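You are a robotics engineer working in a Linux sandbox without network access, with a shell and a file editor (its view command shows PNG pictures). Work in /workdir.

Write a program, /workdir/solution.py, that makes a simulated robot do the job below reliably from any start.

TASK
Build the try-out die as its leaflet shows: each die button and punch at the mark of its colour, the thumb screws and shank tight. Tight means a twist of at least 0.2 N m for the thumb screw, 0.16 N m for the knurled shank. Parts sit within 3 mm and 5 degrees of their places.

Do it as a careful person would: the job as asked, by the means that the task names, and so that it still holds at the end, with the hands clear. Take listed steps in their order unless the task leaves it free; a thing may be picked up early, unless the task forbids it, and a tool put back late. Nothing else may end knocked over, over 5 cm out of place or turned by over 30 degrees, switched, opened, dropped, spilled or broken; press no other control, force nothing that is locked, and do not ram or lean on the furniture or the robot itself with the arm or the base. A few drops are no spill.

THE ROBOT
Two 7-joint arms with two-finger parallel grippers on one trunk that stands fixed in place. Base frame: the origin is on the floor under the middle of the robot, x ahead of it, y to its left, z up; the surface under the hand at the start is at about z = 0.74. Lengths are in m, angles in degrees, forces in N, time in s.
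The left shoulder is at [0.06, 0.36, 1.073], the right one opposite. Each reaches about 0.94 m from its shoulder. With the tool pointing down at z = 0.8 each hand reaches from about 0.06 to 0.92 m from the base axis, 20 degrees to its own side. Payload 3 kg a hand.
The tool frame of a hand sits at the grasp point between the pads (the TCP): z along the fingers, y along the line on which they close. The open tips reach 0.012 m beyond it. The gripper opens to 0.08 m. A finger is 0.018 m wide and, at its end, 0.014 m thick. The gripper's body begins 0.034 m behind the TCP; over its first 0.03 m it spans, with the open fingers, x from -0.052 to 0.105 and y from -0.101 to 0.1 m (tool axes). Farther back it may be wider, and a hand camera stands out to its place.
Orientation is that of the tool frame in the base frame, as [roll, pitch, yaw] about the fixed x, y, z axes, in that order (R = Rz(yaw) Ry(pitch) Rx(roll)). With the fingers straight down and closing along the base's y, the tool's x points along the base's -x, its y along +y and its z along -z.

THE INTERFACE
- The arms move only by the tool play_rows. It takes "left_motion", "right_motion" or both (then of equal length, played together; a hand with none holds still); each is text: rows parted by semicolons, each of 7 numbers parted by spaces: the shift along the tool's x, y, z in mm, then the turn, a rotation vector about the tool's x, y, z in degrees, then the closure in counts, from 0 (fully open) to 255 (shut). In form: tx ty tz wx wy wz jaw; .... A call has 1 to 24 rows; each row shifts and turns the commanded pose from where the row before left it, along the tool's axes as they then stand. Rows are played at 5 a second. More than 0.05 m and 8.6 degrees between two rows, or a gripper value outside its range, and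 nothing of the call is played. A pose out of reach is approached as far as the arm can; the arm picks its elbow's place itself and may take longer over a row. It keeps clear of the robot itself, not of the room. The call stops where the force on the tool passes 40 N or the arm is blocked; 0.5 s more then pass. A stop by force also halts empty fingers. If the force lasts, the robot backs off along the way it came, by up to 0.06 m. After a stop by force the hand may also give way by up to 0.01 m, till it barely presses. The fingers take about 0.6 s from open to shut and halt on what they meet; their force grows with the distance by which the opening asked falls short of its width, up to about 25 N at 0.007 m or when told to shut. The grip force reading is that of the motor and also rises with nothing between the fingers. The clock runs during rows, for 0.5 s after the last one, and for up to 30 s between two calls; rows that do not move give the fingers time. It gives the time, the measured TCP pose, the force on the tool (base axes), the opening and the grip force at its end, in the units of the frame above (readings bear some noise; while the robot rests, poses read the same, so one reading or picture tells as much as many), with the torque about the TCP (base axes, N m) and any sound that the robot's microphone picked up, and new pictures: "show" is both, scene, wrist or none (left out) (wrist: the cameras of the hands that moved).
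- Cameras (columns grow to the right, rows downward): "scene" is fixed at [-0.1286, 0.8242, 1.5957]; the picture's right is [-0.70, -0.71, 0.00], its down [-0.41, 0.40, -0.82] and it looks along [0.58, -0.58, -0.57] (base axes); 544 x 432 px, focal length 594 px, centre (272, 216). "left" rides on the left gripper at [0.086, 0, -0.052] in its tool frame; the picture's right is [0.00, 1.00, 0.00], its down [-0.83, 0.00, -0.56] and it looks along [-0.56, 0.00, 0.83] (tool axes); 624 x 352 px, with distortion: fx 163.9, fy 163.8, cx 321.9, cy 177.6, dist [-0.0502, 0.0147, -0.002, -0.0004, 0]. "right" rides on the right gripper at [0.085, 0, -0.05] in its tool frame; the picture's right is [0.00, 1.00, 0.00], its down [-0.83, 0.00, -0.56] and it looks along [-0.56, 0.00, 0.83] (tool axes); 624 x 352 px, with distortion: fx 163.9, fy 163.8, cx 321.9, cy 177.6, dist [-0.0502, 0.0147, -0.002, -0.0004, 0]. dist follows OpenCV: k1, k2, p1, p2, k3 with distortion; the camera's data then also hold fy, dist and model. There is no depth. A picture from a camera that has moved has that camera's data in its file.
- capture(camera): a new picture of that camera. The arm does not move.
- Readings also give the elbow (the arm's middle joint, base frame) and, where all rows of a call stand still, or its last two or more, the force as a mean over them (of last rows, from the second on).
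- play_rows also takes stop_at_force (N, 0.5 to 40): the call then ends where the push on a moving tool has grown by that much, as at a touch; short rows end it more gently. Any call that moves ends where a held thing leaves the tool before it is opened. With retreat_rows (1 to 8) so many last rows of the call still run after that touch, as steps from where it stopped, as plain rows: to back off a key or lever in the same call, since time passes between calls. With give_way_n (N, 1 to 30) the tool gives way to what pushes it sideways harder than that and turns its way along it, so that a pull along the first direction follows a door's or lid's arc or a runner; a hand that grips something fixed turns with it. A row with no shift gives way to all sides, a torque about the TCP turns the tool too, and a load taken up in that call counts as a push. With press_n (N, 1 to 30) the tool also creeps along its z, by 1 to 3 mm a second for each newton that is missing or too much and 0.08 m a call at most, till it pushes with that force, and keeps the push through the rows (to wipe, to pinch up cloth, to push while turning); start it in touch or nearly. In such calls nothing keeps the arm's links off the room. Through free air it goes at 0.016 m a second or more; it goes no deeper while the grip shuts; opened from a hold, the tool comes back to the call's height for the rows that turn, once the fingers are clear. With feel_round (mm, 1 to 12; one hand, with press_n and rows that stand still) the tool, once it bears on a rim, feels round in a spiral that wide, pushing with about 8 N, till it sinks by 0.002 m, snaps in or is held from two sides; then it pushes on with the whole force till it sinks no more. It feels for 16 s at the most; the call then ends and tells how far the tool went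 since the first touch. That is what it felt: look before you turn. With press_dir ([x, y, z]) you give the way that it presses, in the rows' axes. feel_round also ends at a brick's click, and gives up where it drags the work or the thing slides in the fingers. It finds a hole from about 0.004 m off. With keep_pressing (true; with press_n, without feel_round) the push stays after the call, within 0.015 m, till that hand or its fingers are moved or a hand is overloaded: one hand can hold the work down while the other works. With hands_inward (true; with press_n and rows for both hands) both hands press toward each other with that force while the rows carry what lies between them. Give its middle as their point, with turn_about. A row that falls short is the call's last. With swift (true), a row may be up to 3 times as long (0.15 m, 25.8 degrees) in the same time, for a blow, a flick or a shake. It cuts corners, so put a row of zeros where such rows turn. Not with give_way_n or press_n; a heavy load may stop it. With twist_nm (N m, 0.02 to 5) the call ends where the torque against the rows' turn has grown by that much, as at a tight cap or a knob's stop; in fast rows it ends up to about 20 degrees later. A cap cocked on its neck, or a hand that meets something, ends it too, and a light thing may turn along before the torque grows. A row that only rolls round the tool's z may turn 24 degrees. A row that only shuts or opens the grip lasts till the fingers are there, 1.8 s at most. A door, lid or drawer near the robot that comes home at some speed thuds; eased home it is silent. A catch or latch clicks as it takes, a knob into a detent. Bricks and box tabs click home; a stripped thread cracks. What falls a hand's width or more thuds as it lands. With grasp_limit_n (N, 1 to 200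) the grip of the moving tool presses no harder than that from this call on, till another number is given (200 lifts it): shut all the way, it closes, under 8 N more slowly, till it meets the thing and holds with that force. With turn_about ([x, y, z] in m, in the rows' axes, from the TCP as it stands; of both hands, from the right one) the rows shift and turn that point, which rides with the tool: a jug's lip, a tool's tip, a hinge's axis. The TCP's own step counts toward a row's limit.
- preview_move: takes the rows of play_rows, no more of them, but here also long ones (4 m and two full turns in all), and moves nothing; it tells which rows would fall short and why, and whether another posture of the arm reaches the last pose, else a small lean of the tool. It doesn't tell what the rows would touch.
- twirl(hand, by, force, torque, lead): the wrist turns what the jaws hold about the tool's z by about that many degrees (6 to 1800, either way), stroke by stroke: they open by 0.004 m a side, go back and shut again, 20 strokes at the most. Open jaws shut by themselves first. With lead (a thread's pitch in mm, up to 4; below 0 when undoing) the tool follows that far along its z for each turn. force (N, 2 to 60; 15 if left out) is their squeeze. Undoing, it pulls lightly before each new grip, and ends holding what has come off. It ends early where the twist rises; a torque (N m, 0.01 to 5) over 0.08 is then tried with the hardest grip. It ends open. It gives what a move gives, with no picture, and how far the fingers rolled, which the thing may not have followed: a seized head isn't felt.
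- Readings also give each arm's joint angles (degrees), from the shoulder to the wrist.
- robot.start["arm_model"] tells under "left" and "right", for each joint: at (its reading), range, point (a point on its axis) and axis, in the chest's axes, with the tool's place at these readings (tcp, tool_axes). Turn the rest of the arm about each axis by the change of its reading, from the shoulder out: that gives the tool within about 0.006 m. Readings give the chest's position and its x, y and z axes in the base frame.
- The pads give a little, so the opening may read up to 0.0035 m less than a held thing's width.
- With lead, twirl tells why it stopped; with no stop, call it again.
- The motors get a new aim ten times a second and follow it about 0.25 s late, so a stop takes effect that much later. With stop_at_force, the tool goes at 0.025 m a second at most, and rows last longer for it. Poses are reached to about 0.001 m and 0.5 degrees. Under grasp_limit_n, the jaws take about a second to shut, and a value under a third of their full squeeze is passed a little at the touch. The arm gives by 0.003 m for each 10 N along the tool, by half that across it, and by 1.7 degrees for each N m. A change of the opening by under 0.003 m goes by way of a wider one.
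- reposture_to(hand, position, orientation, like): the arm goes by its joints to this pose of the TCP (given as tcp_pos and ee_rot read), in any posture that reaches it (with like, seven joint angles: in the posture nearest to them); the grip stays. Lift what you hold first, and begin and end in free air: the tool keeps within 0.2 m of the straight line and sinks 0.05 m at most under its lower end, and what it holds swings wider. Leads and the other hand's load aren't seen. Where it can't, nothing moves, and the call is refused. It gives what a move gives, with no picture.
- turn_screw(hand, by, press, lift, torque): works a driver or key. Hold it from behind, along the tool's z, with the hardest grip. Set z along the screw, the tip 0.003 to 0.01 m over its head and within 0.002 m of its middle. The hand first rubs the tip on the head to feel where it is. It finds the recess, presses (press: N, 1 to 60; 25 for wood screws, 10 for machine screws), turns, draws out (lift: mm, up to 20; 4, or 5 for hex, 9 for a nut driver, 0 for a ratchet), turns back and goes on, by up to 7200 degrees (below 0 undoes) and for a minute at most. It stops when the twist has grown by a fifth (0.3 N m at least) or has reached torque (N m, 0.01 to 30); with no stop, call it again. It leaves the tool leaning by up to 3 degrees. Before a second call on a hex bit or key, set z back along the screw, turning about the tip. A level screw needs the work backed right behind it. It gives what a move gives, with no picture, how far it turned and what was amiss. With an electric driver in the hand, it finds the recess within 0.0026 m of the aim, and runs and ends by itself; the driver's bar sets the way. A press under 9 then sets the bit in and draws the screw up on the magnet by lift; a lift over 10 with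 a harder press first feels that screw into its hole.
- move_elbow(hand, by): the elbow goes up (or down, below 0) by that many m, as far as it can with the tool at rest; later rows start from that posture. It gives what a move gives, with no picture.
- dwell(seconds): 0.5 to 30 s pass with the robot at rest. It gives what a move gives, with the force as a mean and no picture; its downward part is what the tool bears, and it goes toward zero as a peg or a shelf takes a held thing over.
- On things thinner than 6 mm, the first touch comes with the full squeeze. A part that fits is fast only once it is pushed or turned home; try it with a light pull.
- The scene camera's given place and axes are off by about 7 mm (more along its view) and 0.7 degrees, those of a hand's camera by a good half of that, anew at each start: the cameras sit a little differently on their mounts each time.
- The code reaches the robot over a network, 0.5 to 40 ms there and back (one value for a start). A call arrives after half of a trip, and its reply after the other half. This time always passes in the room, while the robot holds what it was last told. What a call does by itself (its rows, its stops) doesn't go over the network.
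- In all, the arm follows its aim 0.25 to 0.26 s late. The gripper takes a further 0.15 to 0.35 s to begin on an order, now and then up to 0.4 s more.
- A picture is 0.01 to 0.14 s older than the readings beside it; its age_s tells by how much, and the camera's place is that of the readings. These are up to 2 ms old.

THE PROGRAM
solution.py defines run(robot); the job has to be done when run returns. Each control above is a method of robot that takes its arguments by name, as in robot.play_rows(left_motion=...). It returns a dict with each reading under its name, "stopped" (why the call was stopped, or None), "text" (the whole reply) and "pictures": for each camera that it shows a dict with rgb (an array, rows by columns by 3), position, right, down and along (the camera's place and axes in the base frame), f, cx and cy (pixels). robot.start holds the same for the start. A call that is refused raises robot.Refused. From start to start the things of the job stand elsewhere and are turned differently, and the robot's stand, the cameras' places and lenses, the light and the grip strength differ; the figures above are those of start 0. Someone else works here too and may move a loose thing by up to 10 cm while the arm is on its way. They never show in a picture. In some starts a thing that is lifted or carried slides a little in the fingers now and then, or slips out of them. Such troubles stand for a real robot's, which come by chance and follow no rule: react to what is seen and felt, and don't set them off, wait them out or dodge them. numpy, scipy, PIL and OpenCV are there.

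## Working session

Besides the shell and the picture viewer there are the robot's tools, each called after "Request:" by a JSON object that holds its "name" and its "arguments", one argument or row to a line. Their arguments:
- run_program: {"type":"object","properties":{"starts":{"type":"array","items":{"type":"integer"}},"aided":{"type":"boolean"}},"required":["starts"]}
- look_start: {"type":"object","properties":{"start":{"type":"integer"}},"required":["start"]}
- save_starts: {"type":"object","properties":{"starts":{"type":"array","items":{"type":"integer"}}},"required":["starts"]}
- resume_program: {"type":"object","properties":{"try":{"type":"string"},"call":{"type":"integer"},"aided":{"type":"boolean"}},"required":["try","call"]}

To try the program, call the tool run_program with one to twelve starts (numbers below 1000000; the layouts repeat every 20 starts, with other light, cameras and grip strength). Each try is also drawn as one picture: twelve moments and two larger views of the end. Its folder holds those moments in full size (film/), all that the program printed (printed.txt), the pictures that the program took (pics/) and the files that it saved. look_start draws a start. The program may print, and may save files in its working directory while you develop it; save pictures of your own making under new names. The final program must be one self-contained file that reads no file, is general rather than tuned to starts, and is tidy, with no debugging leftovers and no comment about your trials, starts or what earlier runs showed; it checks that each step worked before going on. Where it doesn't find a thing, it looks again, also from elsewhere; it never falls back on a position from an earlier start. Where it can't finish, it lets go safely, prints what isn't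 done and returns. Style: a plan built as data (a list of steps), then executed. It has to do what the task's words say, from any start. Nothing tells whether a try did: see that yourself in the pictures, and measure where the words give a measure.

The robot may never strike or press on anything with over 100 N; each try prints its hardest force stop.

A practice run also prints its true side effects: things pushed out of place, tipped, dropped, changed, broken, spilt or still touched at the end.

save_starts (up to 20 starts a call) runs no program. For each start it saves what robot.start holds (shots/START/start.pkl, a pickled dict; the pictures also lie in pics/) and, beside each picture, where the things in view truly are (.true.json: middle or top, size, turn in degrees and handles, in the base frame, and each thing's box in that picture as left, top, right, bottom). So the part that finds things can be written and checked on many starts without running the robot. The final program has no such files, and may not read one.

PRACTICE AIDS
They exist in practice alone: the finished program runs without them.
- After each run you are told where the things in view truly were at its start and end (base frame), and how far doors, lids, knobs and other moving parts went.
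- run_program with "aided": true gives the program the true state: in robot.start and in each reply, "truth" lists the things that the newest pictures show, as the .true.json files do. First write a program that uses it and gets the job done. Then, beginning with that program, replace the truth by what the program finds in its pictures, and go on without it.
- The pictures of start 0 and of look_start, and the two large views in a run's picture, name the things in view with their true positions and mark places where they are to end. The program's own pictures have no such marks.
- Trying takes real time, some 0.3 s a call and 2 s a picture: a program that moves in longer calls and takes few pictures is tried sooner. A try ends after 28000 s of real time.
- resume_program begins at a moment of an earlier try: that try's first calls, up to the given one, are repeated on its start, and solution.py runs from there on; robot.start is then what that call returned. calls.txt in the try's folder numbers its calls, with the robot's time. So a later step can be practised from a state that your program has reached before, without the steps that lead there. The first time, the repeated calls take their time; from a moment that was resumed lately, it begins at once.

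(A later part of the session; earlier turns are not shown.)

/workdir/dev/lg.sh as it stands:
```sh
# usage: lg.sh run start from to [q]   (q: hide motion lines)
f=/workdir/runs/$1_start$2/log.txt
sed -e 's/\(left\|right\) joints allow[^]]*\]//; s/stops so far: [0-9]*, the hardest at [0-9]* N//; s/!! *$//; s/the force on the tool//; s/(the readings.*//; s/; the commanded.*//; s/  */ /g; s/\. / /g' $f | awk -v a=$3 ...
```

```bash
cd /workdir; sh dev/lg.sh 015 40 0 9999 q | grep -v 'lock_on\|let_go\|move_\|missing \[\]\| put$\| take \|find_die' | cut -c1-175 | sed 's/ (0.[0-9]s)//' | head -150
```

```text
 0.0 STEP find the parts cpu 1
 2.8 overview
 65.0 STEP bring the die shoe within reach cpu 34
 65.0 plan_drag (array([0.08, 0 , 0 ]), array([-0.06, 0.1 , 0 ]))
 128.5 plan_drag (array([0.08, 0 , 0 ]), array([0.01, 0.04, 0 ]))
 150.3  play_ r 13 [589.1 26.1 825.1] F [-0.4, -1.3, 0.8] w 11.7 [ 26 38 11 102 -10 40 57.] !! stopped in row 11 (right hand): passed its limit at 40 N 
 161.3 plan_drag None
 161.3 STEP fit the gold die button cpu 40
 178.8 holds False gold die button [527.9 245 740.1] y19.1 t0.0 err [-0.1 0 0.1] trueT 0 off [-59.9 319.5 -13.9]
 178.8 plan_transfer gold die button [527.9 245 740.1] y19.1 t0.0 err [-0.1 0 0.1] trueT 0 right cost 1.9 lean 0 hold [-0 0 19.] y180.0 t180.0 out [ 0 0 30.] (1.9s)
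 194.5 check_load gold die button [526.9 244.6 769.5] y-160.9 t0.2 err [-1.1 -0.4 0.5] trueT 0 hold [-0.8 0.1 19.5] y-180.0 t179.9
 205.7 check_load gold die button [589.4 -74.3 778.1] y59.8 t0.3 err [0.4 0.7 0.1] trueT 0 hold [-1.1 0.1 19.5] y180.0 t179.5
 211.3 lower True
 224.8 holds True gold die button [587.9 -74.4 753 ] y-10.3 t0.0 err [-0.1 0.6 -1 ] trueT 0 off [ 0.5 0.2 -1 ]
 224.8 STEP fit the black die button cpu 49
 242.4 holds False black die button [570.1 338.5 751.9] y2.5 t0.0 err [ 0.1 0.5 -0.1] trueT 0 off [-17.6 388.1 -2.1]
 242.4 plan_transfer black die button [570.1 338.5 751.9] y2.5 t0.0 err [ 0.1 0.5 -0.1] trueT 0 left cost 1.4 lean 0 hold [-0 0 19.] y180.0 t180.0 out [ 0 0 30.] (1.3s)
 258.0 check_load black die button [570.9 339.4 782.4] y2.5 t0.3 err [ 0.9 -0.5 1.4] trueT 1 hold [-0.5 0.1 18.3] y-180.0 t179.8
 270.0 check_load black die button [589.3 -48.5 777.4] y-60.2 t0.1 err [ 0.3 -0.6 0.4] trueT 0 hold [-0.6 0.1 18.3] y-180.0 t180.0
 276.3 lower True
 290.9 find_parts missing ['black die button']
 290.9 CHEAT []
 290.9 holds True black die button [588.6 -49.5 754 ] y-60.6 t0.0 err [0.6 0.5 0 ] trueT 0 off [0.6 0.3 0 ]
 290.9 STEP fit the silver die button cpu 58
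 304.4 holds False silver die button [572.3 262.7 752.2] y1.7 t0.0 err [ 0.3 -0.3 0.2] trueT 0 off [-15.9 287.5 -1.8]
 304.4 plan_transfer silver die button [572.3 262.7 752.2] y1.7 t0.0 err [ 0.3 -0.3 0.2] trueT 0 left cost 1.9 lean 0 hold [-0 0 19.] y180.0 t180.0 out [ 0 0 30.] (2.1s)
 322.5 check_load silver die button [572.2 263.8 783.5] y16.5 t0.8 err [0.1 0.8 0.5] trueT 0 hold [-0.9 0.3 18.1] y-179.9 t179.2
 332.7 check_load silver die button [590.7 -25.4 776.8] y-60.0 t0.0 err [ 0.7 -0.4 0.8] trueT 1 hold [-0.9 0.2 18.2] y-179.9 t179.2
 339.0 lower True
 353.6 find_parts missing ['silver die button'] (1.3s)
 353.6 CHEAT []
 353.6 holds True silver die button [588.5 -24.6 754 ] y-60.6 t0.0 err [0.5 0.4 0 ] trueT 0 off [ 0.3 -0.1 0 ]
 353.6 STEP fit the brass collar cpu 69
 367.2 holds False brass collar [642.9 227.5 752.1] y17.1 t0.0 err [-0.1 0.5 0.1] trueT 0 off [ 55.4 353 -9.9]
 367.2 plan_transfer brass collar [642.9 227.5 752.1] y17.1 t0.0 err [-0.1 0.5 0.1] trueT 0 left cost 2.7 lean 0 hold [-0 0 16.5] y180.0 t180.0 out [ 0 0 30.] (3.0s)
 386.0 check_load brass collar [642.5 227.3 783.7] y-13.0 t0.6 err [0.5 0.4 0.7] trueT 0 hold [ 0.3 0.2 15.4] y-179.9 t179.5
 398.1 check_load brass collar [ 587.7 -125.4 858.7] y134.7 t0.4 err [-1.2 0.6 0.7] trueT 1 hold [-0.1 0.3 15.5] y-179.9 t179.4
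 407.4 lower True
 421.1 holds True brass collar [ 587.4 -126.1 761.9] y6.9 t0.0 err [ 0.4 -0.1 -0.1] trueT 0 off [-0 -0.5 -0.1]
 421.1 STEP fit the brass collar cpu 81
 436.2 holds False brass collar [609.2 350.6 752 ] y6.7 t0.0 err [ 0.2 -0.4 0 ] trueT 0 off [ 20.5 324.2 -10 ]
 436.2 plan_transfer brass collar [609.2 350.6 752 ] y6.7 t0.0 err [ 0.2 -0.4 0 ] trueT 0 left cost 2.1 lean 0 hold [ 0 0 -1.] y0.0 t0.0 out [ 0 0 30.] (2.2s)
 455.2 check_load brass collar [608.8 350.4 797.2] y-158.2 t180.0 err [0.8 0.4 0.2] trueT 1 hold [-0.4 0.1 -1.4] y0.0 t0.1
 465.1 check_load brass collar [588.8 27 874.3] y-135.6 t179.8 err [0.9 1 0.3] trueT 1 hold [-0.4 0.1 -1.1] y0.0 t0.3
 473.7 lower True
 487.4 CHEAT ['brass collar [588.3 26.5 778 ] y-135.5 t180.0 err [0.3 0.5 0 ] trueT 0']
 487.4 holds True brass collar [588.3 26.5 762 ] y44.5 t0.0 err [0.3 0.5 0 ] trueT 0 off [-0.1 0.3 0 ]
 487.4 STEP fit the guide plate cpu 93
 511.3 holds False guide plate [ 757.6 -442.8 762.1] y-90.1 t0.0 err [0.6 0.2 0.1] trueT 0 off [ 169.7 -393 -15.9]
 511.3 plan_transfer guide plate [ 757.6 -442.8 762.1] y-90.1 t0.0 err [0.6 0.2 0.1] trueT 0 right cost 2.0 lean 0 hold [-0 0 12.] y180.0 t180.0 out [ 0 0 30.]
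 534.7 check_load guide plate [ 758.1 -442.7 791.4] y-90.4 t0.1 err [ 0.1 -0.7 0.4] trueT 0 hold [-0.3 0.2 11.9] y-179.9 t180.0
 546.7 check_load guide plate [588.8 -50.2 858.7] y89.5 t0.4 err [-0.1 0.9 0.7] trueT 0 hold [-0.5 0.2 12.1] y-179.8 t180.0
 550.2 check_load guide plate [574.8 -49.6 860.1] y89.5 t0.1 err [-0.2 0.3 0.1] trueT 0 hold [-0.4 0.2 12 ] y-179.8 t179.9
 553.6 check_load guide plate [587.5 -50.2 859 ] y89.4 t0.3 err [-0.5 0.8 0 ] trueT 0 hold [-0.5 0.2 12.1] y-179.7 t180.0
 564.0 lower True
 578.9 find_parts missing ['guide plate'] (2.7s)
 578.9 CHEAT []
 578.9 holds True guide plate [587.8 -49.1 778 ] y89.6 t0.0 err [-0.2 0.9 0 ] trueT 0 off [-0.2 0.4 0 ]
 578.9 STEP fit the die spring cpu 108
 597.5 holds False die spring [668 6.3 740.1] y-5.9 t0.0 err [0 0.3 0.1] trueT 0 off [ 80.7 132.2 -47.9]
 597.5 plan_transfer die spring [668 6.3 740.1] y-5.9 t0.0 err [0 0.3 0.1] trueT 0 left cost 0.2 lean 0 hold [-0 0 29.] y180.0 t180.0 out [ 0 0 30.]
 624.6 check_load die spring [670 6.2 769 ] y8.8 t1.1 err [1.3 0.3 1 ] trueT 1 hold [-0.9 0.1 29.2] y-179.9 t179.1
 634.1 check_load die spring [ 586.5 -126.7 859.4] y-165.3 t0.2 err [-1.4 -0.7 0.4] trueT 1 hold [-0.8 0.2 29.1] y-179.9 t179.2
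 645.5 lower True
 659.3 holds True die spring [ 587.6 -125.4 787.9] y18.7 t0.0 err [ 0.6 -0.4 -0.1] trueT 0 off [ 0 0.7 -0.1]
 659.3 STEP fit the die spring cpu 116
 673.3 holds False die spring [768.2 144.5 740 ] y-8.9 t0.0 err [ 0.2 -0.5 -0 ] trueT 0 off [179.5 118.6 -48 ]
 673.3 plan_transfer die spring [768.2 144.5 740 ] y-8.9 t0.0 err [ 0.2 -0.5 -0 ] trueT 0 left cost 7.3 lean 20 hold [-8.9 0 31.4] y180.0 t160.0 out [ 0 0 30.] (4.6s)
 702.5 check_load die spring [768.3 144.6 770.6] y96.1 t0.4 err [0.2 0.7 0.6] trueT 0 hold [-9.1 0.1 30.8] y-180.0 t160.3
 716.0 check_load die spring [588.6 25.2 860 ] y149.8 t0.4 err [-1.3 0.3 1 ] trueT 1 hold [-9.3 0.2 30.5] y180.0 t160.4
 726.1 lower True
 740.2 holds True die spring [589.1 24.9 788.2] y149.4 t0.0 err [ 0.1 -0.1 0.2] trueT 0 off [ 0.6 -0.5 0.2]
 740.2 STEP fit the punch plate cpu 134
 763.1 holds False punch plate [ 613.4 -441.9 762.2] y89.8 t0.0 err [0.4 0.1 0.2] trueT 0 off [ 25.9 -391.4 -55.8]
 763.1 plan_transfer punch plate [ 613.4 -441.9 762.2] y89.8 t0.0 err [0.4 0.1 0.2] trueT 0 right cost 0.6 lean 0 hold [-0 0 13.] y180.0 t180.0 out [ 0 0 30.]
 781.2 check_load punch plate [ 613.6 -440.6 791.4] y89.8 t0.6 err [-0.4 0.4 0.4] trueT 0 hold [-0.7 0.2 12.8] y-179.9 t179.7
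 792.4 check_load punch plate [587.7 -51.1 855.3] y89.5 t1.0 err [-0.3 0 1.3] trueT 1 hold [-0.9 0.4 17.1] y-179.7 t179.5
 792.4 PRINT fit the punch plate: the die shoe is not in sight
 792.4 recover
 804.8 check_load punch plate [ 610.8 -440.9 805.9] y89.7 t0.7 err [-0.2 0.1 0.9] trueT 1 hold [-1.1 0.3 17.7] y-179.8 t179.9
 812.3 lower True
 826.3 holds False punch plate [ 613.6 -442.3 762.1] y90.0 t0.0 err [-0.4 -0.3 0.1] trueT 0 off [ 26.1 -391.7 -55.9]
 826.3 plan_transfer punch plate [ 613.6 -442.3 762.1] y90.0 t0.0 err [-0.4 -0.3 0.1] trueT 0 right cost 0.6 lean 0 hold [-0 0 13.] y180.0 t180.0 out [ 0 0 30.]
 842.2 check_load punch plate [ 612.4 -441.6 792.7] y89.8 t0.2 err [-0.7 0.4 0.7] trueT 0 hold [-0.1 0.2 11.8] y-179.8 t180.0
 853.5 check_load punch plate [589.4 -50.7 855.5] y89.2 t0.6 err [-0.6 0.3 0.5] trueT 0 hold [-0 0.3 15.7] y-179.7 t179.8
 861.5 lower True
 876.9 holds True punch plate [587.9 -49.8 818.5] y89.7 t1.5 err [-0.2 0.3 0.5] trueT 0 off [-0.1 0.3 0.5]
 876.9 STEP fit the gold punch cpu 150
 898.9 holds False gold punch [773 246.3 740 ] y-6.7 t0.0 err [0 0.3 0.5] trueT 0 off [185.7 321.4 -39 ]
 898.9 plan_transfer gold punch [773 246.3 740 ] y-6.7 t0.0 err [0 0.3 0.5] trueT 0 left cost 1.0 lean 0 hold [-0 0 62.] y180.0 t180.0 out [ 0 0 30.]
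 914.8 check_load gold punch [773.6 246.2 770.3] y-6.7 t0.4 err [1.4 0.1 0.8] trueT 0 hold [ 0.2 0.1 61.2] y180.0 t179.7
 927.0 check_load gold punch [585.2 -75.4 846.9] y179.5 t0.5 err [-0.5 -0.4 0.4] trueT 0 hold [ 0.2 0.2 61.4] y-180.0 t179.5
 935.3 lower True
 949.8 holds True gold punch [588 -75.6 779.8] y179.6 t0.0 err [-0 -0.6 0.3] trueT 0 off [ 0.7 -0.3 0.8]
 949.8 STEP fit the black punch cpu 158
 961.3 holds False black punch [779.3 193.5 740 ] y-11.5 t0.0 err [ 0.3 -0.5 0.5] trueT 0 off [191.9 243.7 -39 ]
 961.3 plan_transfer black punch [779.3 193.5 740 ] y-11.5 t0.0 err [ 0.3 -0.5 0.5] trueT 0 left cost 1.1 lean 0 hold [-0 0 62.] y180.0 t180.0 out [ 0 0 30.]
 980.5 check_load black punch [780.3 193.7 770.5] y-26.6 t0.4 err [ 0.1 -0.3 0 ] trueT 1 hold [-0.5 0.5 61.6] y-180.0 t179.6
 990.4 check_load black punch [587.9 -51.4 845.4] y-120.4 t0.5 err [ 0 -1.2 0.9] trueT 0 hold [-1.2 0.6 61.5] y-180.0 t179.1
1004.8  play_ l 5 press=8 feel_=4 [588.4 -49.2 842.3] F [-0.1, -0.7, -0.8] w 13.6 !! the left tool went since the first touch: [-0.0002, -0.0004, -0.0062] stopped in row 5 (le
1004.8 lower True
1018.6 find_parts missing ['black punch']
1018.6 CHEAT []
1018.6 holds True black punch [588.4 -50 779 ] y-120.4 t0.0 err [ 0.4 -1 -1.5] trueT 0 off [ 0.3 -0.1 0 ]
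1018.6 STEP fit the silver punch cpu 172
1035.3 holds False silver punch [748 355.9 752.3] y5.7 t2.2 err [ 0.9 0 -0.2] trueT 2 off [159.7 382 -26.7]
1035.3 plan_transfer silver punch [748 355.9 752.3] y5.7 t2.2 err [ 0.9 0 -0.2] trueT 2 left cost 1.3 lean 2 hold [-0 0 62.] y180.0 t180.0 out [ 0 0 60.]
1055.5 check_load silver punch [747.3 356.5 812.2] y50.6 t1.6 err [-0 0.2 0.7] trueT 2 hold [-0.1 0.5 61.4] y-179.9 t179.0
1066.1 check_load silver punch [588.1 -24.6 845.5] y-90.2 t1.6 err [0.2 1.2 3 ] trueT 1 hold [ 0.5 0.3 62.6] y-179.9 t177.8
1084.9  play_ l 5 press=8 feel_=4 [586.9 -25.2 845.4] F [0.2, 0.1, 0.7] w 13.7 !! the left tool went since the first touch: [-0.0015, 0.0019, -0.0076] stopped in row 5 (left h
1084.9 lower True
1097.9 find_parts missing ['silver punch']
1097.9 CHEAT []
1097.9 holds True silver punch [588.3 -24.8 779 ] y-90.5 t0.0 err [ 1.3 0.2 -1.5] trueT 0 off [0 0.3 0 ]
1097.9 STEP fit the top plate cpu 185
1121.8 holds False top plate [ 685.5 -442.2 762.6] y89.9 t1.7 err [0.1 0.9 0.6] trueT 0 off [ 97.5 -392.4 -67.9]
1121.8 plan_transfer top plate [ 685.5 -442.2 762.6] y89.9 t1.7 err [0.1 0.9 0.6] trueT 0 right cost 0.3 lean 2 hold [-0 0 8.] y180.0 t180.0 out [ 0 0 30.]
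1137.0 check_load top plate [ 686 -440.4 791.2] y89.9 t1.6 err [-0.3 0.5 0.2] trueT 0 hold [-1.1 0.2 8.4] y180.0 t179.4
1148.2 check_load top plate [586 -50.1 854.7] y89.9 t1.5 err [-0.3 0.9 -0.3] trueT 0 hold [-1 0.3 8.4] y180.0 t179.5
1158.6  play_ r 5 press=8 feel_=4 [587.1 -51.9 842 ] F [0.4, 0.7, -1.5] w 40.0 !! the right tool went since the first touch: [0.0004, -0.0019, 0.0002] stopped in row 5 (right 
1166.3  play_ r 5 press=8 feel_=4 [586.1 -51 841.5] F [2.3, 0.7, -1.8] w 40.0 !! the right tool went since the first touch: [-0.0011, 0.0007, 0.0001] stopped in row 5 (right h
1172.2  play_ r 5 press=8 feel_=4 [587.2 -50 841.2] F [-2.3, -0.9, 1.7] w 40.0 !! the right tool went since the first touch: [0.001, 0.0011, 0.0] stopped in row 5 (right hand)
1173.5 lower False
1177.5 check_load top plate [587.2 -49.5 854 ] y90.1 t1.5 err [-0.2 0.5 -0.1] trueT 1 hold [-1 0.3 8.3] y-180.0 t179.5
1190.8  play_ r 5 press=8 feel_=4 [586.3 -51.5 841.4] F [2.3, 1.7, -1.9] w 40.0 !! the right tool went since the first touch: [-0.0017, -0.0006, -0.0012] stopped in row 5 (rig
1209.0  play_ r 5 press=8 feel_=4 [587.5 -48.8 840.9] F [-8.0, -16.1, 9.3] w 40.0 !! the right tool went since the first touch: [0.001, 0.0024, -0.0003]
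1210.3 lower True
1226.4 holds True top plate [587 -49.1 830.4] y88.9 t1.5 err [-0.4 -0.1 0.4] trueT 0 off [-0.3 0.4 -0.1]
1226.4 STEP fit the thumb screw cpu 192
1239.9 holds False thumb screw [670.9 83.8 739.9] y12.4 t0.0 err [-0.1 -0.2 -0.1] trueT 0 off [ 85.5 180.9 -90.4]
1239.9 plan_transfer thumb screw [670.9 83.8 739.9] y12.4 t0.0 err [-0.1 -0.2 -0.1] trueT 0 left cost 0.0 lean 0 hold [-0 0 43.] y180.0 t180.0 out [ 0 0 30.]
1264.4 check_load thumb screw [670 82.7 770.2] y-152.6 t0.9 err [-1.2 -0.6 0.2] trueT 1 hold [-0.4 0 42.6] y180.0 t179.1
1271.0 check_load thumb screw [584.9 -96.1 860.3] y178.7 t2.0 err [-1.8 -0.2 0.3] trueT 1 hold [-0.7 -0 42.9] y-180.0 t178.7
1278.2 lower True
1290.9 find_parts missing ['thumb screw']
1290.9 CHEAT []
1290.9 holds True thumb screw [585.7 -97.2 830.3] y178.8 t1.5 err [-1.9 -0.2 2.3] trueT 0 off [-0.7 0.1 0 ]
1290.9 STEP fit the thumb screw cpu 205
1307.8 holds False thumb screw [631.2 147.7 754.1] y-8.9 t0.0 err [ 0.2 -0.3 0.1] trueT 0 off [ 43.7 149 -76.3]
1307.8 plan_transfer thumb screw [631.2 147.7 754.1] y-8.9 t0.0 err [ 0.2 -0.3 0.1] trueT 0 left cost 0.0 lean 0 hold [-0 0 36.] y180.0 t180.0 out [ 0 0 40.]
1326.5 check_load thumb screw [635.3 148.3 794.6] y7.6 t0.6 err [2.1 0.3 0.6] trueT 0 hold [-2.5 0 35.7] y-179.9 t179.5
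1332.5 check_load thumb screw [587.1 -2 861.7] y13.7 t1.9 err [ 2.4 0.9 -0.3] trueT 1 hold [-2.9 0.1 35.8] y-179.9 t178.6
1342.0 lower True
1355.5 find_parts missing ['thumb screw']
1355.5 CHEAT []
1355.5 holds True thumb screw [588.5 -0.6 830.4] y14.1 t1.5 err [-0.1 0.3 2.4] trueT 0 off [0.8 0.3 0 ]
1355.5 STEP tighten the thumb screw cpu 220
1445.9  twirl r 1 by=1080 force=15 torqu=0.3 lead=1.0 [587.3 -98.4 870.3] F [-0.9, -0.1, -0.7] w 38.4 !! fingers rolled: 1080.0 strokes: 7
1510.7  twirl r 1 by=1080 force=15 torqu=0.3 lead=1.0 [587.6 -98.2 868.3] F [-0.1, -0.3, -0.3] w 38.4 !! fingers rolled: 900.0 strokes: 6
1563.9  twirl r 1 by=1080 force=15 torqu=0.3 lead=1.0 [588 -97.9 868.4] F [0.3, 0.5, 0.9] w 37.7 !! fingers rolled: 430.0 strokes: 5 stopped: the twist at the wrist rose to th
```

```bash
cd /workdir && ls && ls dev runs && wc -l src/*.py && cat src/10_geometry.py src/20_things.py
```

```text
__pycache__
data
dev
pics
runs
shots
solution.py
src
start0
view
dev:
arm0.py
ba.py
ba2.py
c1.py
c2.py
c3.py
c4.py
cheat.py
d1.py
dims.py
e1.py
e2.py
e3.py
e4.py
e5.py
e6.py
e7.py
e8.py
e9.py
ed.py
exp_common.py
export.py
gt.py
label.py
lg.sh
lib0.py
load.py
logtail.py
m1.py
m2.py
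m3.py
m4.py
m5.py
meas.py
mk.sh
mont.py
p1.py
par.sh
rl.py
shank.py
summ.py
t1.py
t10.py
t2.py
t3.py
t4.py
t5.py
t6.py
t7.py
t8.py
t9.py
train.py
v0.py

runs:
002_start0
003_start0
004_start0
005_start0
006_start0
007_start0
008_start0
009_start0
010_start0
011_start0
012_start0
012_start1
012_start10
012_start11
012_start2
012_start3
012_start4
012_start5
012_start6
012_start7
012_start8
012_start9
013_start12
013_start13
013_start14
013_start15
013_start16
013_start17
013_start18
013_start19
014_start20
014_start32
014_start35
015_start24
015_start32
015_start35
015_start40
   280 src/10_geometry.py
    92 src/20_things.py
   301 src/30_vision.py
   120 src/40_arm.py
   171 src/50_scene.py
   315 src/60_planning.py
   344 src/70_job.py
   144 src/90_network.py
  1767 total
import base64
import collections
import contextlib
import dataclasses
import functools
import itertools
import zlib

import cv2
import numpy as np
from scipy import ndimage
from scipy.spatial.transform import Rotation

MM = 0.001
UP = np.array([0.0, 0.0, 1.0])


# ------------------------------------------------------------------ geometry

def frame(position=(0, 0, 0), axes=None):
    """A pose as a 4 x 4 matrix."""
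    pose = np.eye(4)
    pose[:3, 3] = position
    if axes is not None:
        pose[:3, :3] = axes
    return pose


def turn(axis, degrees):
    """A pose that only turns, about "x", "y" or "z"."""
    i, j = {"x": (1, 2), "y": (2, 0), "z": (0, 1)}[axis]
    cos, sin = np.cos(np.radians(degrees)), np.sin(np.radians(degrees))
    pose = np.eye(4)
    pose[i, i], pose[i, j], pose[j, i], pose[j, j] = cos, -sin, sin, cos
    return pose


def inverse(pose):
    return np.linalg.inv(pose)


def apply(pose, points):
    """The points as the pose carries them; with a stack of poses, one set of points for each."""
    shift = pose[:3, 3] if pose.ndim == 2 else pose[:, None, :3, 3]
    return np.asarray(points) @ np.swapaxes(pose[..., :3, :3], -1, -2) + shift


def shifted(pose, by):
    return frame(by) @ pose


def nudged(pose, step):
    """The pose shifted by step[:3] and turned in place by step[3:], both in base axes."""
    return frame(pose[:3, 3] + step[:3], cv2.Rodrigues(np.asarray(step[3:], float))[0] @ pose[:3, :3])


def step_between(start, end):
    """The step for which nudged(start, step) is end."""
    rotation = Rotation.from_matrix(end[:3, :3] @ start[:3, :3].T)
    return np.r_[end[:3, 3] - start[:3, 3], rotation.as_rotvec()]


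def mismatch(a, b):
    """How far apart two poses are, in metres; a degree counts as a millimetre."""
    step = step_between(a, b)
    return max(norm(step[:3]), np.degrees(norm(step[3:])) * MM)


def along_lines(knots, metres, degrees):
    """Poses on the straight lines from knot to knot, at most so far apart, and closer at both ends."""
    steps = [step_between(a, b) for a, b in zip(knots, knots[1:])]
    marks = np.cumsum([0] + [max(norm(step[:3]) / metres, np.degrees(norm(step[3:])) / degrees, 1e-6) for step in steps])
    strides = np.ones(int(np.ceil(marks[-1])))
    if len(strides) > 1:
        strides = np.r_[0.4, strides[1:], 0.6, 0.2]
    stops = np.interp(np.cumsum(strides) / strides.sum() * marks[-1], marks, range(len(knots)))[:-1]
    return np.array([nudged(knots[int(at)], steps[int(at)] * (at % 1)) for at in stops] + [knots[-1]])


def norm(vectors):
    return np.sqrt(np.sum(np.square(vectors), axis=-1))


def unit(vectors):
    return vectors / np.maximum(norm(vectors), 1e-12)[..., None]


def heading(vector):
    return np.degrees(np.arctan2(vector[1], vector[0]))


def angle_between(a, b):
    return np.degrees(np.arccos(np.clip(unit(a) @ unit(b), -1, 1)))


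def wrapped(degrees, period=360):
    return (degrees + period / 2) % period - period / 2


def spread(low, high, spacing):
    """The middles of the equal pieces, each about `spacing` long, into which a span is cut."""
    count = max(1, round((high - low) / spacing))
    return low + (np.arange(count) + 0.5) / count * (high - low)


def lattice(xs, ys, zs):
    return np.stack(np.meshgrid(xs, ys, zs, indexing="ij"), -1)


def line_samples(a, b, spacing):
    """Points inside a segment, each with its direction."""
    along = np.subtract(b, a)
    return [(*(a + unit(along) * run), *unit(along)) for run in spread(0, norm(along), spacing)]


def circle_samples(x, y, z, radius):
    """Points on a level circle, each with its tangent."""
    a = np.arange(20) * np.pi / 10
    return np.c_[x + radius * np.cos(a), y + radius * np.sin(a), z + 0 * a, -np.sin(a), np.cos(a), 0 * a]


def box_distance(gaps):
    """The signed distance of a point that is this far outside each of a few crossed slabs."""
    return np.sqrt(sum(np.maximum(gap, 0) ** 2 for gap in gaps)) + np.minimum(functools.reduce(np.maximum, gaps), 0)


class Shape:
    """A rigid body of boxes and upright cylinders, with upright holes and flat marks. Given in mm.

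    boxes and marks: (x0, x1, y0, y1, z0, z1); rounds and holes: (x, y, z0, z1, radius).
    """

    def __init__(self, boxes=(), rounds=(), holes=(), marks=(), spacing=3.0):
        self.boxes, self.marks = np.reshape(boxes, (-1, 3, 2)) * MM, np.reshape(marks, (-1, 3, 2)) * MM
        self.rounds, self.holes = np.reshape(rounds, (-1, 5)) * MM, np.reshape(holes, (-1, 5)) * MM
        self.spacing = spacing * MM
        edges = [circle_samples(x, y, z, r) for x, y, z0, z1, r in (*self.rounds, *self.holes) for z in (z0, z1)]
        for box in (*self.boxes, *self.marks):
            for a, b in itertools.combinations(sorted(set(itertools.product(*box))), 2):
                if np.count_nonzero(np.subtract(a, b)) == 1:
                    edges.append(line_samples(a, b, self.spacing))
        self.edges = np.vstack(edges)
        corners = [corner for box in self.boxes for corner in itertools.product(*box)]
        self.hull = np.vstack([self.edges[:, :3], np.reshape(corners, (-1, 3))])
        self.low, self.high = self.hull.min(0), self.hull.max(0)
        self.middle, self.size = (self.low + self.high) / 2, self.high - self.low
        self.reach = norm(self.hull - self.middle).max()

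    def skin(self):
        """Points spread evenly over the outside, the normal at each, and whether it lies over a bore."""
        samples = []
        for box, axis, side in itertools.product(self.boxes, range(3), range(2)):
            spans = [[box[k, side]] if k == axis else spread(*box[k], self.spacing) for k in range(3)]
            samples += [(*point, *np.eye(3)[axis] * (2 * side - 1)) for point in itertools.product(*spans)]
        for x, y, z0, z1, radius in self.rounds:
            rings = [(radius, z, 1, 0) for z in spread(z0, z1, self.spacing)]
            rings += [(r, z, 0, up) for r in spread(0, radius, self.spacing) for z, up in ((z0, -1), (z1, 1))]
            samples += [(x + r * np.cos(a), y + r * np.sin(a), z, out * np.cos(a), out * np.sin(a), up)
                        for r, z, out, up in rings for a in spread(0, 2 * np.pi, self.spacing / r) + z / MM]
        points, normals = np.hsplit(np.array(samples), 2)
        outside = self.distance(points + normals * MM / 10) > 0
        return points[outside], normals[outside], self.distance(points[outside]) > MM / 10

    def hit(self, eye, rays, grow=0.0):
        """At which multiple of each ray from the eye the body is first met (inf: never). Holes count as filled."""
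        rays = np.ascontiguousarray(rays.T) + 1e-12

        def slab(axis, low, high):
            a, b = (low - grow - eye[axis]) / rays[axis], (high + grow - eye[axis]) / rays[axis]
            return np.minimum(a, b), np.maximum(a, b)

        def tube(x, y, radius):
            off, flat = eye[:2] - (x, y), rays[0] ** 2 + rays[1] ** 2
            nearest = -(off @ rays[:2]) / flat
            half = np.sqrt(np.maximum(nearest ** 2 - (off @ off - (radius + grow) ** 2) / flat, 0))
            return nearest - half, nearest + half

        first = np.full(rays.shape[1], np.inf)
        for spans in itertools.chain(([slab(axis, *box[axis]) for axis in range(3)] for box in self.boxes),
                                     ([tube(x, y, r), slab(2, z0, z1)] for x, y, z0, z1, r in self.rounds)):
            enter = functools.reduce(np.maximum, [span[0] for span in spans])
            leave = functools.reduce(np.minimum, [span[1] for span in spans])
            first = np.where((enter < leave) & (leave > 0), np.minimum(first, enter), first)
        return first

    def distance(self, points, limit=np.inf):
        """The distance of each point from the body, below 0 inside, up to a limit."""
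        points = np.ascontiguousarray(np.moveaxis(points, -1, 0))
        low, high = points.reshape(3, -1).min(1) - limit, points.reshape(3, -1).max(1) + limit

        def from_rounds(rounds):
            for x, y, z0, z1, r in rounds:
                if low[0] < x + r and x - r < high[0] and low[1] < y + r and y - r < high[1] and low[2] < z1:
                    yield box_distance([np.hypot(points[0] - x, points[1] - y) - r,
                                        np.maximum(z0 - points[2], points[2] - z1)])

        boxes = [box_distance([np.maximum(a - along, along - b) for along, (a, b) in zip(points, box)])
                 for box in self.boxes[np.all((self.boxes[..., 1] > low) & (self.boxes[..., 0] < high), 1)]]
        nearest = functools.reduce(np.minimum, [*boxes, *from_rounds(self.rounds)], np.full(points.shape[1:], limit))
        for hole in from_rounds(self.holes + np.array([0, 0, -MM, 3 * MM, 0])):
            nearest = np.maximum(nearest, -hole)
        return nearest

    def outline(self, eye):
        """The edge points, with tangents, that an eye at this place can see."""
        samples = [self.edges]
        for x, y, z0, z1, radius in self.rounds:
            off = eye[:2] - (x, y)
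            if norm(off) > 1.5 * radius:
                for side in (-1, 1):
                    a = np.arctan2(off[1], off[0]) + side * np.arccos(radius / norm(off))
                    foot = (x + radius * np.cos(a), y + radius * np.sin(a))
                    samples.append(line_samples((*foot, z0), (*foot, z1), self.spacing))
        samples = np.vstack(samples)
        return samples[self.hit(eye, samples[:, :3] - eye, -0.05 * MM) > 1]


class Body:
    """A kind of thing at a pose in the base frame."""

    def __init__(self, kind, pose, movable=False):
        self.kind, self.shape, self.pose = kind, kind.shape, pose
        self.movable = movable  # plans may count on its being put aside first

    @property
    def middle(self):
        return apply(self.pose, self.shape.middle)

    @property
    def sight(self):
        """The point to look at."""
        return self.middle + UP * max(self.hull[:, 2].max() - self.middle[2] - 4 * MM, 0)

    @property
    def hull(self):
        return apply(self.pose, self.shape.hull)

    @property
    def tilt(self):
        return angle_between(self.pose[:3, 2], UP)

    def hit(self, eye, rays, grow=0.0):
        """How far each ray of length 1 runs from the eye to the body (inf: it misses)."""
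        first = np.full(len(rays), np.inf, np.float32)
        to_middle = (self.middle - eye).astype(rays.dtype)
        near = to_middle @ to_middle - (rays @ to_middle) ** 2 < (self.shape.reach + 2 * grow) ** 2
        if near.any():
            first[near] = self.shape.hit(apply(inverse(self.pose), eye), rays[near] @ self.pose[:3, :3], grow)
        return first

    def distance(self, points, limit=np.inf):
        return self.shape.distance(apply(inverse(self.pose), points), limit)

    def gaps(self, shape, poses, limit):
        """How far a shape stays from this body at each of these poses, up to a limit."""
        to_here = inverse(self.pose) @ poses
        to_there, gaps = inverse(to_here), np.full(len(poses), limit)
        middles = apply(to_here, [shape.middle])[:, 0]
        near = self.shape.distance(middles) < shape.reach + limit
        near &= shape.distance(apply(to_there, [self.shape.middle])[:, 0]) < self.shape.reach + limit
        if near.any():
            close = np.all((self.shape.hull > middles[near].min(0) - shape.reach - limit)
                           & (self.shape.hull < middles[near].max(0) + shape.reach + limit), 1)
            if close.any():
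                gaps[near] = shape.distance(apply(to_there[near], self.shape.hull[close]), limit).min(1)
            back = self.shape.distance(apply(to_here[near], shape.hull), limit).min(1)
            gaps[near] = np.minimum(gaps[near], back)
        return gaps

    def outline(self, eye):
        samples = self.shape.outline(apply(inverse(self.pose), eye))
        return apply(self.pose, samples[:, :3]), samples[:, 3:] @ self.pose[:3, :3].T


def move_together(bodies, pose):
    """Gives the first body that pose; the others ride along with it."""
    motion = pose @ inverse(bodies[0].pose)
    for body in bodies:
        body.pose = motion @ body.pose


# ------------------------------------------------------------------ the things of the job

ROOM, SLATE, GREEN, BLUE, STEEL, DARK, ORANGE, GOLD, RED, BLACK, SILVER = range(11)


@dataclasses.dataclass(frozen=True, eq=False)
class Kind:
    """A kind of thing. A part stands on z = 0 the way up that it is fitted."""

    name: str
    colour: int
    shape: Shape
    band: tuple = ()          # between which heights (mm) the fingers hold it
    ends_alike: bool = False  # it may be fitted either way up
    stands: bool = True       # it stands safely on a flat place

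    @property
    def is_round(self):
        return not len(self.shape.boxes)


def button(name, colour, bore):
    shape = Shape(rounds=[(0, 0, 0, 20, 8)], holes=[(0, 0, 0, 20, bore)], spacing=2.5)
    return Kind(f"{name} die button", colour, shape, (0, 20), ends_alike=True)


def punch(name, colour, tip):
    shape = Shape(rounds=[(0, 0, 0, 14, tip), (0, 0, 14, 51, 5.5), (0, 0, 51, 59, 7.5)], spacing=2.5)
    return Kind(f"{name} punch", colour, shape, (51, 59), stands=False)


BUTTONS = button("gold", GOLD, 2.8), button("black", BLACK, 4), button("silver", SILVER, 5)
PUNCHES = punch("gold", GOLD, 2.5), punch("black", BLACK, 3.5), punch("silver", SILVER, 4.5)
COLLAR = Kind("brass collar", GOLD, Shape(rounds=[(0, 0, 0, 16, 12)], holes=[(0, 0, 0, 16, 7)]), (0, 16), True)
SPRING = Kind("die spring", RED, Shape(rounds=[(0, 0, 0, 30, 10.8)], holes=[(0, 0, 0, 30, 7)]), (0, 30), True)
SCREW = Kind("thumb screw", SILVER, Shape(rounds=[(0, 0, 0, 24, 3), (0, 0, 24, 32, 6.5), (0, 0, 32, 42, 12.5)],
                                          spacing=2.5), (32, 42), stands=False)
SHANK = Kind("knurled shank", BLACK, Shape(rounds=[(0, 0, 0, 40, 12.5)], holes=[(0, 0, 0, 12, 5)]), (0, 40))

STATIONS, POSTS, SCREW_HOLES = (-25, 0, 25), (-76, 76), (-48, 48)
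SHOE = Kind("die shoe", BLUE, Shape(
    boxes=[(-100, 100, -40, 40, 0, 22)], rounds=[(x, 0, 22, 103, 6) for x in POSTS],
    holes=[(x, 0, 14, 22, 8.9) for x in STATIONS], marks=[(x - 6, x + 6, -33, -27, 22, 22) for x in STATIONS],
    spacing=5))
GUIDE_PLATE = Kind("guide plate", STEEL, Shape(
    boxes=[(-90, 90, -20, 20, 0, 10)], holes=[(x, 0, 0, 10, r) for x, r in zip(POSTS + STATIONS, (7, 7, 3.9, 4.9, 5.9))],
    marks=[(x - 6, x + 6, -18, -12, 10, 10) for x in STATIONS[:2]], spacing=5), (0, 10))
PUNCH_PLATE = Kind("punch plate", DARK, Shape(
    boxes=[(-90, 90, -20, 20, 0, 12)],
    holes=[(x, 0, 0, 12, 7) for x in POSTS + STATIONS] + [(x, 0, 0, 12, 4.3) for x in SCREW_HOLES], spacing=5), (0, 12))
TOP_PLATE = Kind("top plate", ORANGE, Shape(
    boxes=[(-62, 62, -20, 20, 0, 16)], rounds=[(0, 0, 16, 26, 4)],
    holes=[(x, 0, 0, 9, 9) for x in STATIONS] + [(x, 0, 0, 16, 4.1) for x in SCREW_HOLES], spacing=5), (0, 16))
PARTS = (GUIDE_PLATE, PUNCH_PLATE, TOP_PLATE, *BUTTONS, *PUNCHES, COLLAR, COLLAR, SPRING, SPRING, SCREW, SCREW, SHANK)

BENCH_Z = 0.74
BENCH = Kind("bench", SLATE, Shape(boxes=[(-216, 216, -636, 636, -30, 0)], spacing=25))
BENCH_IN_VIEW = Kind("bench", SLATE, Shape(
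    boxes=[(-216, 10, -636, 636, -1, 0), (10, 216, -636, -400, -1, 0), (10, 216, 400, 636, -1, 0)], spacing=20))
WALLS = Kind("walls and shelf", ROOM, Shape(
    boxes=[(219, 400, -800, 900, -300, 900), (-800, 400, -800, -639, -300, 900), (110, 219, -380, 290, 310, 480)],
    spacing=200))
UNSEEN = Kind("what has not been looked at", ROOM, Shape(
    boxes=[(-216, 216, -636, 636, 0, 115), (-800, 400, -800, -620, -300, 900)], spacing=200))
LEAFLET_STAND = Kind("leaflet", ROOM, Shape(boxes=[(0, 190, -210, 210, 0, 297)], spacing=10))
LEAFLET_ON_BENCH = frame((0.0125, 0, 0)) @ turn("y", 28)
TRAY = Kind("parts tray", GREEN, Shape(
    boxes=[(-100, 100, -120, 120, 0, 12), (63, 87, -35, 115, 47, 65), (63, 87, -35, -27, 12, 47),
           (63, 87, 107, 115, 12, 47), (-40, 40, -102, -78, 12, 38)],
    rounds=[(x, y, 12, 18, 3) for x, y in ((0, 95), (0, 36), (0, -26), (-72, -93), (-72, -45), (-72, 50), (-72, 95))],
    holes=[(75, y, 47, 65, 6.6) for y in (-10, 40, 90)] + [(x, -90, 13, 38, 3.9) for x in (-24, 24)], spacing=7))
TRAY_TOPS = (0, -90, 38), (75, 15, 65), (75, 65, 65)
HOLDERS = ([(75, y, 14) for y in (-10, 40, 90)], 51), ([(x, -90, 14) for x in (-24, 24)], 24)
SHOE_DRAG_RADIUS = 0.08
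BOARD = Kind("plate board", GREEN, Shape(
    boxes=[(-100, 100, -100, 100, 0, 12), (-95, 95, -40, -30, 12, 22), (-95, 95, 30, 40, 12, 22)], spacing=7))

DOWN = turn("y", 180)
OPEN = 80 * MM
PALM = Kind("hand", ROOM, Shape(
    boxes=[(-23, 23, -103, 103, -60, -34), (-32, 32, -103, 103, -100, -60), (-52, -23, -17, 17, -83, -46),
           (72, 110, -14, 14, -84, -49), (30, 80, -8, 8, -100, -66)], rounds=[(0, 0, -270, -100, 48)], spacing=12))


@functools.lru_cache(maxsize=None)
def fingers(opening_mm):
    half = opening_mm / 2
    return Kind("fingers", ROOM, Shape(
        boxes=[(-9, 9, half, half + 14, -7, 12), (-11, 11, half + 6, half + 25, -34, -7),
               (-9, 9, -half - 14, -half, -7, 12), (-11, 11, -half - 25, -half - 6, -34, -7)], spacing=5))
```

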